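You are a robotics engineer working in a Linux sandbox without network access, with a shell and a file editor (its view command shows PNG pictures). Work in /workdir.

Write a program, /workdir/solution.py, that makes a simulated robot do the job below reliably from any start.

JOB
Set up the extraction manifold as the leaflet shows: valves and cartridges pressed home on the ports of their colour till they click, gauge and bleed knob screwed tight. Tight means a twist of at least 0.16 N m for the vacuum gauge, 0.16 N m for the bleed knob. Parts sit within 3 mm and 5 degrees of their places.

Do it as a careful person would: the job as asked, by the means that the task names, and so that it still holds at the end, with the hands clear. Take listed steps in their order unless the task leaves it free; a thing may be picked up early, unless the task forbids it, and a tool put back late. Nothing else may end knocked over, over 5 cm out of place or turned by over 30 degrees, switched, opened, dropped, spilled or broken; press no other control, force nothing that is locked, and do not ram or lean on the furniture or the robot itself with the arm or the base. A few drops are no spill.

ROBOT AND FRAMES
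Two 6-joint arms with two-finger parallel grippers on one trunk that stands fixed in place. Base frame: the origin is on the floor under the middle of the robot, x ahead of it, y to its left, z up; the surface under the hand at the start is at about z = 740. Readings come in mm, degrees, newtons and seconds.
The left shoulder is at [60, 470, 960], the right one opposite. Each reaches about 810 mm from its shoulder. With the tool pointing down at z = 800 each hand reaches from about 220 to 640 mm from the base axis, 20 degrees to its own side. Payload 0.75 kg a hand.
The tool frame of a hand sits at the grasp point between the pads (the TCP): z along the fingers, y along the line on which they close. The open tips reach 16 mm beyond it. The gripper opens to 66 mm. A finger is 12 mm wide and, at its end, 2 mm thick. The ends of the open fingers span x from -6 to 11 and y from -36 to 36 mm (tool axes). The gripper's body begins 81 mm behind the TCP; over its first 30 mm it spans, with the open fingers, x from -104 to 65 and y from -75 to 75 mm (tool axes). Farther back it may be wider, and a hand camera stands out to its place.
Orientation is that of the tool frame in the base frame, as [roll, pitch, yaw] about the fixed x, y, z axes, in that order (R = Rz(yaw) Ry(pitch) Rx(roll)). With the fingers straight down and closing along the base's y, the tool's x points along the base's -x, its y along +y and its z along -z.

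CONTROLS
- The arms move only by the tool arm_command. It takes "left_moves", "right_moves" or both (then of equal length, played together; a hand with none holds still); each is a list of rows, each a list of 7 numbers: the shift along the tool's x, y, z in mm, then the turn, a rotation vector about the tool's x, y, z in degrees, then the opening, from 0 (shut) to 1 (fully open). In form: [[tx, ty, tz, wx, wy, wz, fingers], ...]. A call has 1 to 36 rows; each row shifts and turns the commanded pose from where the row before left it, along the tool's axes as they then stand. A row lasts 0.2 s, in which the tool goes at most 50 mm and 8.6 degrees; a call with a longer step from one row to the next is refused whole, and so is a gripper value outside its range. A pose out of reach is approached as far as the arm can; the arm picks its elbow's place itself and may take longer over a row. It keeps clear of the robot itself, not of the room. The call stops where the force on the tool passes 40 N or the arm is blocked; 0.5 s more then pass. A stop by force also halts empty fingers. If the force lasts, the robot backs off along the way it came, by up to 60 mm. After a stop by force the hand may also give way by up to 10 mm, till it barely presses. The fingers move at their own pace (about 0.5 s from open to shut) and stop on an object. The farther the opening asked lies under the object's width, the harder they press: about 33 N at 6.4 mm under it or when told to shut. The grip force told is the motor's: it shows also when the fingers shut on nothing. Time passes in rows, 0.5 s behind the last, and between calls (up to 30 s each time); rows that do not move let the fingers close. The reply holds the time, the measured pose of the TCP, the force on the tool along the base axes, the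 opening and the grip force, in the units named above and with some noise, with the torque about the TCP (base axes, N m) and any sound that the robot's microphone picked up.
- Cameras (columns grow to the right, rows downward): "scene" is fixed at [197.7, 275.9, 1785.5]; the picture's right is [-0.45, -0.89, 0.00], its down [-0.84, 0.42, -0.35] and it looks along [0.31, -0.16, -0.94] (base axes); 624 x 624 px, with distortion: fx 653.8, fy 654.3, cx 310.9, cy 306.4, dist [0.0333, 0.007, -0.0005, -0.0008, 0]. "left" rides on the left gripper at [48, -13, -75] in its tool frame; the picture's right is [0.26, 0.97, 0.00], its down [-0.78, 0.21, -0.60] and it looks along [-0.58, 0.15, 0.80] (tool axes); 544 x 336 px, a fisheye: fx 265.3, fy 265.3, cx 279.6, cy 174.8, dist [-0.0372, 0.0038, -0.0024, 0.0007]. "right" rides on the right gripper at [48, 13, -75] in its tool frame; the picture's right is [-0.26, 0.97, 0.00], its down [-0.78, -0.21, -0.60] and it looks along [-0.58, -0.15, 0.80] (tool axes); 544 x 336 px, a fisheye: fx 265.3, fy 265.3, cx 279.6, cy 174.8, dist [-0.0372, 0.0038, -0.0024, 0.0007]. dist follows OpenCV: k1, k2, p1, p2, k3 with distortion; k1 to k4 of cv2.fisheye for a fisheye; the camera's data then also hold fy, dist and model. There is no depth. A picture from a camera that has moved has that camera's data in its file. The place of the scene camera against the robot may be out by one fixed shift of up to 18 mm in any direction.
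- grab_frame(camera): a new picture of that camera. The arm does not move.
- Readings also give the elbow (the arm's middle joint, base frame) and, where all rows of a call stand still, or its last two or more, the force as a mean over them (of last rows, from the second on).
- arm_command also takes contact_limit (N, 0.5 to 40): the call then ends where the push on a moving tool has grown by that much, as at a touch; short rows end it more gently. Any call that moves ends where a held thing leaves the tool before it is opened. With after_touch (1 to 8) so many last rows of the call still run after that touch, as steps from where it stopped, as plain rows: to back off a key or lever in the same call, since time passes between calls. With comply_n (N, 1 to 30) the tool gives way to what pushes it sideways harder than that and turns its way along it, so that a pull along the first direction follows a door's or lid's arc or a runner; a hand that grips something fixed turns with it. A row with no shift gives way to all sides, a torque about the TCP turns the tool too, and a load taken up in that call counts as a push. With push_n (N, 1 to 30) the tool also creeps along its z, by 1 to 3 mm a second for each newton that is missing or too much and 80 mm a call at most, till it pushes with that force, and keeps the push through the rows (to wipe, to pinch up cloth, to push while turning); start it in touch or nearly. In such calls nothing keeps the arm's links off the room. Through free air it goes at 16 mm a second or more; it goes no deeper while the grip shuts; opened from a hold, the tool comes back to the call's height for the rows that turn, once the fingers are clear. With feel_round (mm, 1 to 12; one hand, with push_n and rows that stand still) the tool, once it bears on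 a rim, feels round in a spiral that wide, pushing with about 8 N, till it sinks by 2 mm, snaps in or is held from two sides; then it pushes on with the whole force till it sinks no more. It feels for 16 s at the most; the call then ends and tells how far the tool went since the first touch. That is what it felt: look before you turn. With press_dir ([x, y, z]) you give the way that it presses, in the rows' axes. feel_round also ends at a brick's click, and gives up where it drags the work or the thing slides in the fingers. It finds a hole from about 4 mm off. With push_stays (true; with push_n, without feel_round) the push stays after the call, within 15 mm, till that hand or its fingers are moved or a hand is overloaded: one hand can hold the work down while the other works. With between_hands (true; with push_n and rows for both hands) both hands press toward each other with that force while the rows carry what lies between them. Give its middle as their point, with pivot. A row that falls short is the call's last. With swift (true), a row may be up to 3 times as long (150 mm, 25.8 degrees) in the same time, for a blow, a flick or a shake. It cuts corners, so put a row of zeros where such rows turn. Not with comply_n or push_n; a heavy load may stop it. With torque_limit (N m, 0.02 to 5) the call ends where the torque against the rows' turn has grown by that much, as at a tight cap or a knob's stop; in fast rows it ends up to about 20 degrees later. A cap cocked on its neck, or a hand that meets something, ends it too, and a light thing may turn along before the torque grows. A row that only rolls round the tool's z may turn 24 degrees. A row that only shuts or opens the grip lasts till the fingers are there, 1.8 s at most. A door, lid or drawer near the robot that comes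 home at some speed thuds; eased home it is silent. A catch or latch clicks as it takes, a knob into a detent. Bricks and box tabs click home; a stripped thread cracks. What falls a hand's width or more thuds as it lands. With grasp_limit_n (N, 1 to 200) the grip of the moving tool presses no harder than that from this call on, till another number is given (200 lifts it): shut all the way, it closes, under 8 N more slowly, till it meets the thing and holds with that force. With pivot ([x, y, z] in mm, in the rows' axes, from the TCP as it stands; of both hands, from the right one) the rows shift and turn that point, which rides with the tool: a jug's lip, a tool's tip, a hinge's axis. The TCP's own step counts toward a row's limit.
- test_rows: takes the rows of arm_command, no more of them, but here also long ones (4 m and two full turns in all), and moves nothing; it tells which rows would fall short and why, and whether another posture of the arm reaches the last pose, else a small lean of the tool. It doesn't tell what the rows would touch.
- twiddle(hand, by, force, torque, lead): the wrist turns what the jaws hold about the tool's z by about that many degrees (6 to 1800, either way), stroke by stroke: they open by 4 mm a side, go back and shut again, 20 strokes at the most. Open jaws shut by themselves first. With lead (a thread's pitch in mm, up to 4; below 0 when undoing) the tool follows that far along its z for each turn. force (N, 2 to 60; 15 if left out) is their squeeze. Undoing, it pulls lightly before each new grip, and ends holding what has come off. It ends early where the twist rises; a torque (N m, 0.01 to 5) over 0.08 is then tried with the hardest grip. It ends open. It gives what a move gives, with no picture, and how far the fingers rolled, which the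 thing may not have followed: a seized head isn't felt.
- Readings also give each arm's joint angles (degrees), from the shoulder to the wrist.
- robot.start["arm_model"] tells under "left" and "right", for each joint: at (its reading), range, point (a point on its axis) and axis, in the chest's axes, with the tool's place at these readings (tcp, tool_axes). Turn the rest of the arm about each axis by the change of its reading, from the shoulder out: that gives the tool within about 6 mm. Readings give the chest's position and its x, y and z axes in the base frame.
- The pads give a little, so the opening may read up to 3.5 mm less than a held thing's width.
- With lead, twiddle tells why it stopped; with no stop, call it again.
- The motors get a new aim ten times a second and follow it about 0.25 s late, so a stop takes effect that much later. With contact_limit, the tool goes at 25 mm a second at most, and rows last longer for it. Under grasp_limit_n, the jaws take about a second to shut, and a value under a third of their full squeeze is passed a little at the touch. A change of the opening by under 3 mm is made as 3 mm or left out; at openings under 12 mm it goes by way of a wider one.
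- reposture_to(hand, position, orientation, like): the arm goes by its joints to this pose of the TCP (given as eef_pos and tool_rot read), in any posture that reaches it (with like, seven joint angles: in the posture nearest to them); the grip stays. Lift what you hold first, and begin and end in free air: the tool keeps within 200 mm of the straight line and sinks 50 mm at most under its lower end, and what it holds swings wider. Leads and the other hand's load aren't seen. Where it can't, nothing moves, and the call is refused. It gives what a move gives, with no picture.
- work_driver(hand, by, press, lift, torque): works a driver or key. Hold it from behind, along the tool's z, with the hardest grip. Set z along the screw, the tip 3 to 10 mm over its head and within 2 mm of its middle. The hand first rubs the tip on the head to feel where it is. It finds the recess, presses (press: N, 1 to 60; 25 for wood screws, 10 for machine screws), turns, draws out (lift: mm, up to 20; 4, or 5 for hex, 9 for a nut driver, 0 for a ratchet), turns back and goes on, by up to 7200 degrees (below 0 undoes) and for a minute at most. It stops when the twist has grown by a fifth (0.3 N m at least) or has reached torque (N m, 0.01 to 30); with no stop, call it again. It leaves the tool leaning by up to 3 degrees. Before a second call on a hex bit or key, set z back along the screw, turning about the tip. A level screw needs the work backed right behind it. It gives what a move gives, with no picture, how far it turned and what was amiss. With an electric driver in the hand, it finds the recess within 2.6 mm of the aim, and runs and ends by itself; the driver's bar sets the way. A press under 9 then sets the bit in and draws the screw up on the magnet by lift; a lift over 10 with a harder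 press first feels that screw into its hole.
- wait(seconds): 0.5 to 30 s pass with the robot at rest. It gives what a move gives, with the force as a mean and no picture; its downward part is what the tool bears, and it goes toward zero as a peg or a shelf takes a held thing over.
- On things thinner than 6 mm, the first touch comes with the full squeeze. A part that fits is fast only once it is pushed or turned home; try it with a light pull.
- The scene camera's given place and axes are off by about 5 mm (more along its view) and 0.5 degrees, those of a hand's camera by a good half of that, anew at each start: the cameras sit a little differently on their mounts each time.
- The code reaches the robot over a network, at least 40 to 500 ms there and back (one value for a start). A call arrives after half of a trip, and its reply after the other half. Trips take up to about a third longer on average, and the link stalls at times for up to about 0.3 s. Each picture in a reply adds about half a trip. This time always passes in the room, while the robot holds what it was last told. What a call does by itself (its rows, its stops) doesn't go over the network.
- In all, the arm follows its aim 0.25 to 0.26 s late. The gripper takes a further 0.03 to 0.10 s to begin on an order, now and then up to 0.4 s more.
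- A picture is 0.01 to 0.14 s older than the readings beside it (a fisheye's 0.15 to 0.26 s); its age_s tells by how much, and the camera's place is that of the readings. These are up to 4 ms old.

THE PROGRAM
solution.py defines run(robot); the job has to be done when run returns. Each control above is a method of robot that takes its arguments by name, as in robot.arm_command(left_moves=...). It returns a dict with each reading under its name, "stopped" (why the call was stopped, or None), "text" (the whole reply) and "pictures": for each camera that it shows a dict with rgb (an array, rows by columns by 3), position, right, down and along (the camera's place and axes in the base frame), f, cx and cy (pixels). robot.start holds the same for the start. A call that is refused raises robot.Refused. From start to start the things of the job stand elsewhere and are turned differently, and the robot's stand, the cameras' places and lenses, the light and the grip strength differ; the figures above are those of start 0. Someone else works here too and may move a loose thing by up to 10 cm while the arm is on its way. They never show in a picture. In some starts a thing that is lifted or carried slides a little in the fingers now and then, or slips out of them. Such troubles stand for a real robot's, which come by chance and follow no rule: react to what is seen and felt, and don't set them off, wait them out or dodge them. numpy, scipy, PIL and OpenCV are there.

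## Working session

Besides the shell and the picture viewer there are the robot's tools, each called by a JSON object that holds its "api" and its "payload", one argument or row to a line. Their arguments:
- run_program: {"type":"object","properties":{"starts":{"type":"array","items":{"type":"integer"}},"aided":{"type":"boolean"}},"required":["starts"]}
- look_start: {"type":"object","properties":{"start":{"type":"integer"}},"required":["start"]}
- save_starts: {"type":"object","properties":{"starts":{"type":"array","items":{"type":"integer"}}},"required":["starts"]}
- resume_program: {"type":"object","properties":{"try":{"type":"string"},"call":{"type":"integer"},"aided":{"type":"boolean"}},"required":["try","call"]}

Start 0 reads:
time: 0.0
left_eef_pos: [331.2, 123.4, 982.9]
left_tool_rot: [179.4, -0.6, -180.0]
left_contact_force: [-0.1, -0.1, -0.8]
left_wrist_torque: [0.01, 0.0, -0.03]
left_finger_gap: 65.9
left_grasp_force: 0.1
left_joint angles: [51.9, 17.4, 0.0, 81.4, 0.1, 82.0, 51.8]
left_elbow: [149.9, 355.0, 1228.9]
right_eef_pos: [264.5, -118.3, 1070.7]
right_tool_rot: [-179.4, -0.3, -180.0]
right_contact_force: [0.5, -0.5, 0.3]
right_wrist_torque: [0.03, -0.05, -0.01]
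right_finger_gap: 65.9
right_grasp_force: 0.1
right_joint angles: [59.8, 9.9, 0.0, 75.2, 0.0, 95.5, 59.7]
right_elbow: [114.9, -374.9, 1245.0]
chest position: [0.0, 0.1, 960.0]
chest axes: [[1.0, 0.0, 0.0], [0.0, 1.0, 0.0], [0.0, 0.0, 1.0]]
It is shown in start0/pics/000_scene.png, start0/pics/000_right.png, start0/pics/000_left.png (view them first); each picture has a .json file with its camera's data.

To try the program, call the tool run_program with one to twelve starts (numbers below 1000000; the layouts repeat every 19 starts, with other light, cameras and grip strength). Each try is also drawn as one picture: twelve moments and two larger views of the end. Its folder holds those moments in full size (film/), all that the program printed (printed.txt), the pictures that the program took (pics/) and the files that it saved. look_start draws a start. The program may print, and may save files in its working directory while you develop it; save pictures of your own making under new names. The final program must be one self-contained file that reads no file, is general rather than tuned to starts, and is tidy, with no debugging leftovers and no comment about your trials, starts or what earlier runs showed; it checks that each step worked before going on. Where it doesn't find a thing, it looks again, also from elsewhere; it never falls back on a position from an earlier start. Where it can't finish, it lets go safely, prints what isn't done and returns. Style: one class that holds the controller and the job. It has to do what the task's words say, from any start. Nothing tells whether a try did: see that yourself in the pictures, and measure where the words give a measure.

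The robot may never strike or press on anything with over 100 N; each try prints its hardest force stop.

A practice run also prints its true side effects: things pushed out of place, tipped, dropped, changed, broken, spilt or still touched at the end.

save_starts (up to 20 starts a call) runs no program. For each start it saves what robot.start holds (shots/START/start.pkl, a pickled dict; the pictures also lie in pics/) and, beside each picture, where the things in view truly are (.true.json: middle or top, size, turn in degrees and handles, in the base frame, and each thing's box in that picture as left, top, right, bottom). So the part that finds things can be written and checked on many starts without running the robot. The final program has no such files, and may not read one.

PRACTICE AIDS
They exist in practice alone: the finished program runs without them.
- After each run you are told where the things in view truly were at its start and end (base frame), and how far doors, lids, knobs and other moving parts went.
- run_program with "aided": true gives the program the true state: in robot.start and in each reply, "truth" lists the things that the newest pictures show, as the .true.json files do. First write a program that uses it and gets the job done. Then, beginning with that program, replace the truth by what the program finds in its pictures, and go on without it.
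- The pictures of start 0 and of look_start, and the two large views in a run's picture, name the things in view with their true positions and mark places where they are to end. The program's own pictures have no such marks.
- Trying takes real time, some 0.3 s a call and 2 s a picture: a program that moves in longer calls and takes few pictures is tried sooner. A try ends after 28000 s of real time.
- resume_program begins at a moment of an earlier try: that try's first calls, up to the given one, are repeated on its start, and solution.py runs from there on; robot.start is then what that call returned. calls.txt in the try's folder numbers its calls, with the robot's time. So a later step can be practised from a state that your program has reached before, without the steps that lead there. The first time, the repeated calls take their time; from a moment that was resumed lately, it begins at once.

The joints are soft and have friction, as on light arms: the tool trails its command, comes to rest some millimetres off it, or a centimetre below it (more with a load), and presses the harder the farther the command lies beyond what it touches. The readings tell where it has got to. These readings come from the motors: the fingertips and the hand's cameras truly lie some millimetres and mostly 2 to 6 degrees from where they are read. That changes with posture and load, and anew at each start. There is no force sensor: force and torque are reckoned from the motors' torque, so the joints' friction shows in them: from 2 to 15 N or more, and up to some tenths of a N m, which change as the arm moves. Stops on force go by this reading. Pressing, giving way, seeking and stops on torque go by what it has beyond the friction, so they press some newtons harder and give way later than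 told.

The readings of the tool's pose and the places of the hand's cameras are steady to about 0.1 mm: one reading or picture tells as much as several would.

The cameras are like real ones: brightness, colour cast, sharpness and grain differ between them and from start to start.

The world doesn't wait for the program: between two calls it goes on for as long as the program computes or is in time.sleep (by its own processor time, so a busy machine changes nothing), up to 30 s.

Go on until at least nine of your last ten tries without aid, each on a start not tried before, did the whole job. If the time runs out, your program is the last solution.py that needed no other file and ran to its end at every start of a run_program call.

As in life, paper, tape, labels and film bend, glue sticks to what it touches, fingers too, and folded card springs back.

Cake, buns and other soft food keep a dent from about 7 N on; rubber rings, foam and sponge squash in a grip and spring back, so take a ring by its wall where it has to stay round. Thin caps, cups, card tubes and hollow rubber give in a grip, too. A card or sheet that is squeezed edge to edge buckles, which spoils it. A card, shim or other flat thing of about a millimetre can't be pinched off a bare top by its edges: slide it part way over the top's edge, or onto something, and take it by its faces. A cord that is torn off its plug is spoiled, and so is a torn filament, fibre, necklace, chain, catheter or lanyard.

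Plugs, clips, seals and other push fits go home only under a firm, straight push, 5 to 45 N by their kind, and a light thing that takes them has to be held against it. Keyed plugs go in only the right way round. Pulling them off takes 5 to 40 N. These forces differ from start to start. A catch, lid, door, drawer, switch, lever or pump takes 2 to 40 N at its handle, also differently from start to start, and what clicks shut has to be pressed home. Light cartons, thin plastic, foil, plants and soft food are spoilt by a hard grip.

```bash
cd /workdir; ls -laR . | head -50; cat start0/pics/*.json; nproc; free -g; python3 -c "import numpy, scipy, cv2, PIL; print(numpy.__version__, scipy.__version__, cv2.__version__, PIL.__version__)"; python3 --version
```

```text
.:
total 16
drwxr-xr-x  4 agent agent 4096 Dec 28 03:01 .
drwxr-xr-x 22 root  root  4096 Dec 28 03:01 ..
drwxr-xr-x  2 agent agent 4096 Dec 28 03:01 pics
drwxr-xr-x  3 agent agent 4096 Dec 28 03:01 start0

./pics:
total 8
drwxr-xr-x 2 agent agent 4096 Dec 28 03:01 .
drwxr-xr-x 4 agent agent 4096 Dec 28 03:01 ..

./start0:
total 12
drwxr-xr-x 3 agent agent 4096 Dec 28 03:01 .
drwxr-xr-x 4 agent agent 4096 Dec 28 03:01 ..
drwxr-xr-x 2 agent agent 4096 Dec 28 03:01 pics

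./start0/pics:
total 1012
drwxr-xr-x 2 agent agent   4096 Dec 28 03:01 .
drwxr-xr-x 3 agent agent   4096 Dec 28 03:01 ..
-rw-r--r-- 1 agent agent    273 Jan  1  1970 000_left.json
-rw-r--r-- 1 agent agent 220668 Jan  1  1970 000_left.png
-rw-r--r-- 1 agent agent    272 Jan  1  1970 000_right.json
-rw-r--r-- 1 agent agent 238728 Jan  1  1970 000_right.png
-rw-r--r-- 1 agent agent    275 Jan  1  1970 000_scene.json
-rw-r--r-- 1 agent agent 551807 Jan  1  1970 000_scene.png
{"position": [284.8, 110.6, 1056.9], "right": [-0.2549, 0.9668, 0.0125], "down": [0.7827, 0.1987, 0.5898], "along": [0.5678, 0.1602, -0.8074], "f": 265.3, "cx": 279.6, "cy": 174.8, "fy": 265.3, "dist": [-0.0372, 0.0038, -0.0024, 0.0007], "model": "fisheye", "age_s": 0.208}{"position": [216.9, -105.2, 1145.6], "right": [0.2561, 0.9666, -0.0117], "down": [0.78, -0.1995, 0.5931], "along": [0.5709, -0.161, -0.805], "f": 265.3, "cx": 279.6, "cy": 174.8, "fy": 265.3, "dist": [-0.0372, 0.0038, -0.0024, 0.0007], "model": "fisheye", "age_s": 0.203}{"position": [197.7, 275.9, 1785.5], "right": [-0.4476, -0.8942, 0.0], "down": [-0.8372, 0.4191, -0.3515], "along": [0.3143, -0.1573, -0.9362], "f": 653.8, "cx": 310.9, "cy": 306.4, "fy": 654.3, "dist": [0.0333, 0.007, -0.0005, -0.0008, 0], "model": "radial", "age_s": 0.081}2
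               total        used        free      shared  buff/cache   available
Mem:               3           0           3           0           0           3
Swap:              0           0           0
2.3.5 1.16.1 4.12.0 12.3.0
Python 3.13.15
```

View /workdir/start0/pics/000_scene.png

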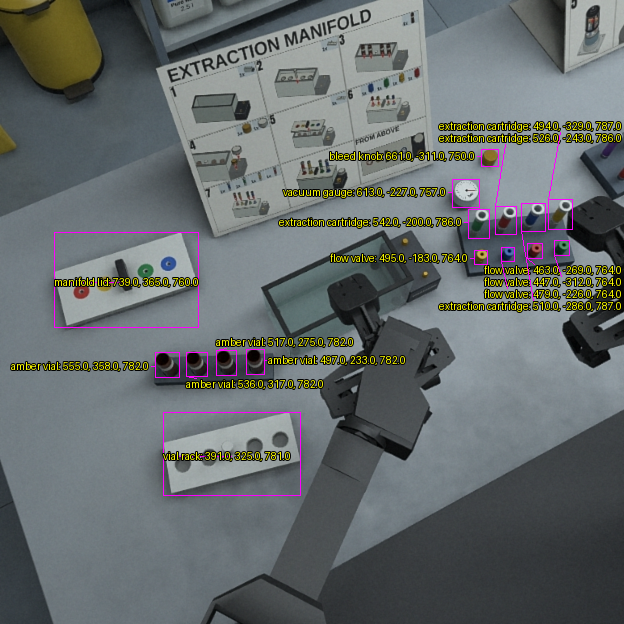

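View /workdir/start0/pics/000_right.png

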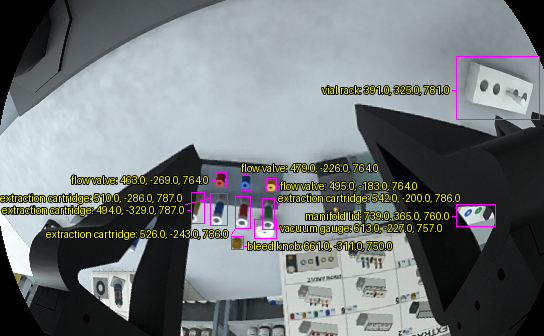

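View /workdir/start0/pics/000_left.png

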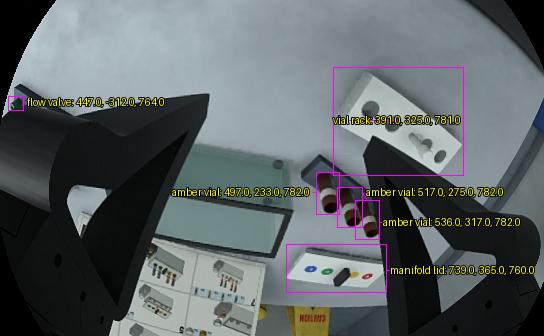

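{"api": "save_starts", "payload": {
  "starts": [0,1,2,3,4,5,6,7,8,9,10,11,12,13,14,15,16,17,18]
}}

```text
shots/0: start.pkl, pics/000_scene.true.json, pics/000_right.true.json, pics/000_left.true.json
shots/1: start.pkl, pics/000_scene.true.json, pics/000_right.true.json, pics/000_left.true.json
shots/2: start.pkl, pics/000_scene.true.json, pics/000_right.true.json, pics/000_left.true.json
shots/3: start.pkl, pics/000_scene.true.json, pics/000_right.true.json, pics/000_left.true.json
shots/4: start.pkl, pics/000_scene.true.json, pics/000_right.true.json, pics/000_left.true.json
shots/5: start.pkl, pics/000_scene.true.json, pics/000_right.true.json, pics/000_left.true.json
shots/6: start.pkl, pics/000_scene.true.json, pics/000_right.true.json, pics/000_left.true.json
shots/7: start.pkl, pics/000_scene.true.json, pics/000_right.true.json, pics/000_left.true.json
shots/8: start.pkl, pics/000_scene.true.json, pics/000_right.true.json, pics/000_left.true.json
shots/9: start.pkl, pics/000_scene.true.json, pics/000_right.true.json, pics/000_left.true.json
shots/10: start.pkl, pics/000_scene.true.json, pics/000_right.true.json, pics/000_left.true.json
shots/11: start.pkl, pics/000_scene.true.json, pics/000_right.true.json, pics/000_left.true.json
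shots/12: start.pkl, pics/000_scene.true.json, pics/000_right.true.json, pics/000_left.true.json
shots/13: start.pkl, pics/000_scene.true.json, pics/000_right.true.json, pics/000_left.true.json
shots/14: start.pkl, pics/000_scene.true.json, pics/000_right.true.json, pics/000_left.true.json
shots/15: start.pkl, pics/000_scene.true.json, pics/000_right.true.json, pics/000_left.true.json
shots/16: start.pkl, pics/000_scene.true.json, pics/000_right.true.json, pics/000_left.true.json
shots/17: start.pkl, pics/000_scene.true.json, pics/000_right.true.json, pics/000_left.true.json
shots/18: start.pkl, pics/000_scene.true.json, pics/000_right.true.json, pics/000_left.true.json
```

```bash
cd /workdir; ls -R shots/0; cat shots/0/pics/000_scene.true.json; echo; python3 -c "
import pickle
d=pickle.load(open('shots/0/start.pkl','rb'))
for k,v in d.items():
    if k=='pictures':
        for c,p in v.items(): print(c,{a:(b if a!='rgb' else b.shape) for a,b in p.items()})
    else: print(k,repr(v))
"
```

```text
shots/0:
pics
start.pkl

shots/0/pics:
000_left.json
000_left.png
000_left.true.json
000_right.json
000_right.png
000_right.true.json
000_scene.json
000_scene.png
000_scene.true.json
{"time_s": 0.0, "things": [{"name": "vial rack", "centre": [391.0, 325.0, 781.0], "size": [196.0, 76.0, 82.0], "yaw": -103.0, "tilt": 0, "foot_top_z": [740.0, 822.0], "box": [163, 412, 300, 495]}, {"name": "amber vial", "centre": [555.0, 358.0, 782.0], "size": [22.0, 22.0, 72.0], "yaw": -115.0, "tilt": 0, "foot_top_z": [746.0, 818.0], "box": [155, 352, 179, 377]}, {"name": "amber vial", "centre": [536.0, 317.0, 782.0], "size": [22.0, 22.0, 72.0], "yaw": -115.0, "tilt": 0, "foot_top_z": [746.0, 818.0], "box": [186, 352, 207, 376]}, {"name": "amber vial", "centre": [517.0, 275.0, 782.0], "size": [22.0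, 22.0, 72.0], "yaw": -115.0, "tilt": 0, "foot_top_z": [746.0, 818.0], "box": [216, 350, 236, 375]}, {"name": "amber vial", "centre": [497.0, 233.0, 782.0], "size": [22.0, 22.0, 72.0], "yaw": -115.0, "tilt": 0, "foot_top_z": [746.0, 818.0], "box": [246, 349, 264, 374]}, {"name": "manifold lid", "centre": [739.0, 365.0, 760.0], "size": [222.0, 102.0, 40.0], "yaw": -97.0, "tilt": 0, "foot_top_z": [740.0, 780.0], "box": [54, 232, 198, 327]}, {"name": "flow valve", "centre": [463.0, -269.0, 764.0], "size": [17.0, 17.0, 31.0], "yaw": -110.0, "tilt": 0, "foot_top_z": [749.0, 780.0], "box": [527, 243, 542, 258]}, {"name": "flow valve", "centre": [495.0, -183.0, 764.0], "size": [17.0, 17.0, 31.0], "yaw": -110.0, "tilt": 0, "foot_top_z": [749.0, 780.0], "box": [474, 250, 487, 264]}, {"name": "flow valve", "centre": [447.0, -312.0, 764.0], "size": [17.0, 17.0, 31.0], "yaw": -110.0, "tilt": 0, "foot_top_z": [749.0, 780.0], "box": [554, 240, 569, 255]}, {"name": "flow valve", "centre": [479.0, -226.0, 764.0], "size": [17.0, 17.0, 31.0], "yaw": -110.0, "tilt": 0, "foot_top_z": [749.0, 780.0], "box": [501, 247, 514, 261]}, {"name": "extraction cartridge", "centre": [526.0, -243.0, 786.0], "size": [21.0, 21.0, 75.0], "yaw": -110.0, "tilt": 0, "foot_top_z": [749.0, 824.0], "box": [495, 206, 516, 234]}, {"name": "extraction cartridge", "centre": [494.0, -329.0, 787.0], "size": [21.0, 21.0, 75.0], "yaw": -110.0, "tilt": 0, "foot_top_z": [749.0, 824.0], "box": [548, 199, 572, 229]}, {"name": "extraction cartridge", "centre": [542.0, -200.0, 786.0], "size": [21.0, 21.0, 75.0], "yaw": -110.0, "tilt": 0, "foot_top_z": [749.0, 824.0], "box": [468, 209, 489, 238]}, {"name": "extraction cartridge", "centre": [510.0, -286.0, 787.0], "size": [21.0, 21.0, 75.0], "yaw": -110.0, "tilt": 0, "foot_top_z":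 [749.0, 824.0], "box": [521, 203, 545, 231]}, {"name": "vacuum gauge", "centre": [613.0, -227.0, 757.0], "size": [44.0, 44.0, 33.0], "yaw": -79.0, "tilt": 0, "foot_top_z": [740.0, 773.0], "box": [452, 179, 479, 207]}, {"name": "bleed knob", "centre": [661.0, -311.0, 750.0], "size": [26.0, 26.0, 19.0], "yaw": -106.0, "tilt": 0, "foot_top_z": [740.0, 759.0], "box": [481, 149, 498, 166]}]}
stopped None
text 'time: 0.0\nleft_eef_pos: [331.2, 123.4, 982.9]\nleft_tool_rot: [179.4, -0.6, -180.0]\nleft_contact_force: [-0.1, -0.1, -0.8]\nleft_wrist_torque: [0.01, 0.0, -0.03]\nleft_finger_gap: 65.9\nleft_grasp_force: 0.1\nleft_joint angles: [51.9, 17.4, 0.0, 81.4, 0.1, 82.0, 51.8]\nleft_elbow: [149.9, 355.0, 1228.9]\nright_eef_pos: [264.5, -118.3, 1070.7]\nright_tool_rot: [-179.4, -0.3, -180.0]\nright_contact_force: [0.5, -0.5, 0.3]\nright_wrist_torque: [0.03, -0.05, -0.01]\nright_finger_gap: 65.9\nright_grasp_force: 0.1\nright_joint angles: [59.8, 9.9, 0.0, 75.2, 0.0, 95.5, 59.7]\nright_elbow: [114.9, -374.9, 1245.0]\nchest position: [0.0, 0.1, 960.0]\nchest axes: [[1.0, 0.0, 0.0], [0.0, 1.0, 0.0], [0.0, 0.0, 1.0]]'
time 0.0
left_eef_pos [331.2, 123.4, 982.9]
left_tool_rot [179.4, -0.6, -180.0]
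left_contact_force [-0.1, -0.1, -0.8]
left_wrist_torque [0.01, 0.0, -0.03]
left_finger_gap 65.9
left_grasp_force 0.1
left_joint angles [51.9, 17.4, 0.0, 81.4, 0.1, 82.0, 51.8]
left_elbow [149.9, 355.0, 1228.9]
right_eef_pos [264.5, -118.3, 1070.7]
right_tool_rot [-179.4, -0.3, -180.0]
right_contact_force [0.5, -0.5, 0.3]
right_wrist_torque [0.03, -0.05, -0.01]
right_finger_gap 65.9
right_grasp_force 0.1
right_joint angles [59.8, 9.9, 0.0, 75.2, 0.0, 95.5, 59.7]
right_elbow [114.9, -374.9, 1245.0]
chest position [0.0, 0.1, 960.0]
chest axes [[1.0, 0.0, 0.0], [0.0, 1.0, 0.0], [0.0, 0.0, 1.0]]
scene {'position': array([ 197.7,  275.9, 1785.5]), 'right': array([-0.4476, -0.8942,  0.    ]), 'down': array([-0.8372,  0.4191, -0.3515]), 'along': array([ 0.3143, -0.1573, -0.9362]), 'f': 653.8, 'cx': 310.9, 'cy': 306.4, 'fy': 654.3, 'dist': array([ 0.0333,  0.007 , -0.0005, -0.0008,  0.    ]), 'model': 'radial', 'age_s': 0.081, 'rgb': (624, 624, 3)}
right {'position': array([ 216.9, -105.2, 1145.6]), 'right': array([ 0.2561,  0.9666, -0.0117]), 'down': array([ 0.78  , -0.1995,  0.5931]), 'along': array([ 0.5709, -0.161 , -0.805 ]), 'f': 265.3, 'cx': 279.6, 'cy': 174.8, 'fy': 265.3, 'dist': array([-0.0372,  0.0038, -0.0024,  0.0007]), 'model': 'fisheye', 'age_s': 0.203, 'rgb': (336, 544, 3)}
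left {'position': array([ 284.8,  110.6, 1056.9]), 'right': array([-0.2549,  0.9668,  0.0125]), 'down': array([0.7827, 0.1987, 0.5898]), 'along': array([ 0.5678,  0.1602, -0.8074]), 'f': 265.3, 'cx': 279.6, 'cy': 174.8, 'fy': 265.3, 'dist': array([-0.0372,  0.0038, -0.0024,  0.0007]), 'model': 'fisheye', 'age_s': 0.208, 'rgb': (336, 544, 3)}
arm_model {'left': {'at': [51.9, 17.37, 0.01, 81.44, 0.12, 82.03, 51.81], 'range': [[-175.0, 175.0], [-104.0, 70.0], [0.0, 0.0], [2.0, 178.0], [-175.0, 175.0], [-105.0, 126.0], [-175.0, 175.0]], 'point': [[60.0, 470.0, -48.0], [60.0, 470.0, 0.0], [60.0, 470.0, 0.0], [150.3, 354.8, 268.6], [272.3, 199.3, 237.9], [333.3, 121.5, 222.6], [332.1, 122.6, 117.9]], 'axis': [[0.0, 0.0, -1.0], [0.7869, 0.6171, 0.0], [0.0, 0.0, 0.0], [0.7869, 0.6171, 0.0], [-0.6098, 0.7776, 0.1531], [0.7867, 0.6173, -0.0021], [0.0106, -0.0102, 0.9999]], 'slides': [False, False, False, False, False, False, False], 'tcp': [331.2, 123.6, 22.9], 'tool_axes': [[-1.0, 0.0004, 0.0098], [0.0005, 0.9999, 0.0102], [-0.0098, 0.0102, -0.9999]]}, 'right': {'at': [59.79, 9.9, 0.0, 75.25, 0.04, 95.55, 59.72], 'range': [[-175.0, 175.0], [-104.0, 70.0], [0.0, 0.0], [2.0, 178.0], [-175.0, 175.0], [-105.0, 126.0], [-175.0, 175.0]], 'point': [[60.0, -470.0, -48.1], [60.0, -470.0, 0.0], [60.0, -470.0, 0.0], [115.5, -374.7, 285.3], [215.7, -202.5, 302.2], [265.9, -116.4, 310.7], [265.2, -117.4, 205.9]], 'axis': [[0.0, 0.0, 1.0], [-0.8642, 0.5031, 0.0], [0.0, 0.0, 0.0], [-0.8642, 0.5031, 0.0], [0.5013, 0.8611, 0.0846], [-0.8643, 0.5031, 0.0006], [-0.0066, -0.0102, -0.9999]], 'slides': [False, False, False, False, False, False, False], 'tcp': [264.6, -118.4, 110.9], 'tool_axes': [[-1.0, -0.0005, 0.0058], [-0.0006, 0.9999, -0.0102], [-0.0058, -0.0102, -0.9999]]}}
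```

```bash
cd /workdir; mkdir -p v; python3 -c "
from PIL import Image
import glob
for g in range(5):
    W=Image.new('RGB',(1248,1248))
    for i in range(4):
        s=g*4+i
        if s>18: break
        W.paste(Image.open(f'shots/{s}/pics/000_scene.png'),((i%2)*624,(i//2)*624))
    W.save(f'v/sheet{g}.png')
im=Image.open('shots/0/pics/000_scene.png').crop((150,0,450,250)).resize((1500,1250),Image.LANCZOS); im.save('v/leaf0.png')
"
```

```text
(no output)
```

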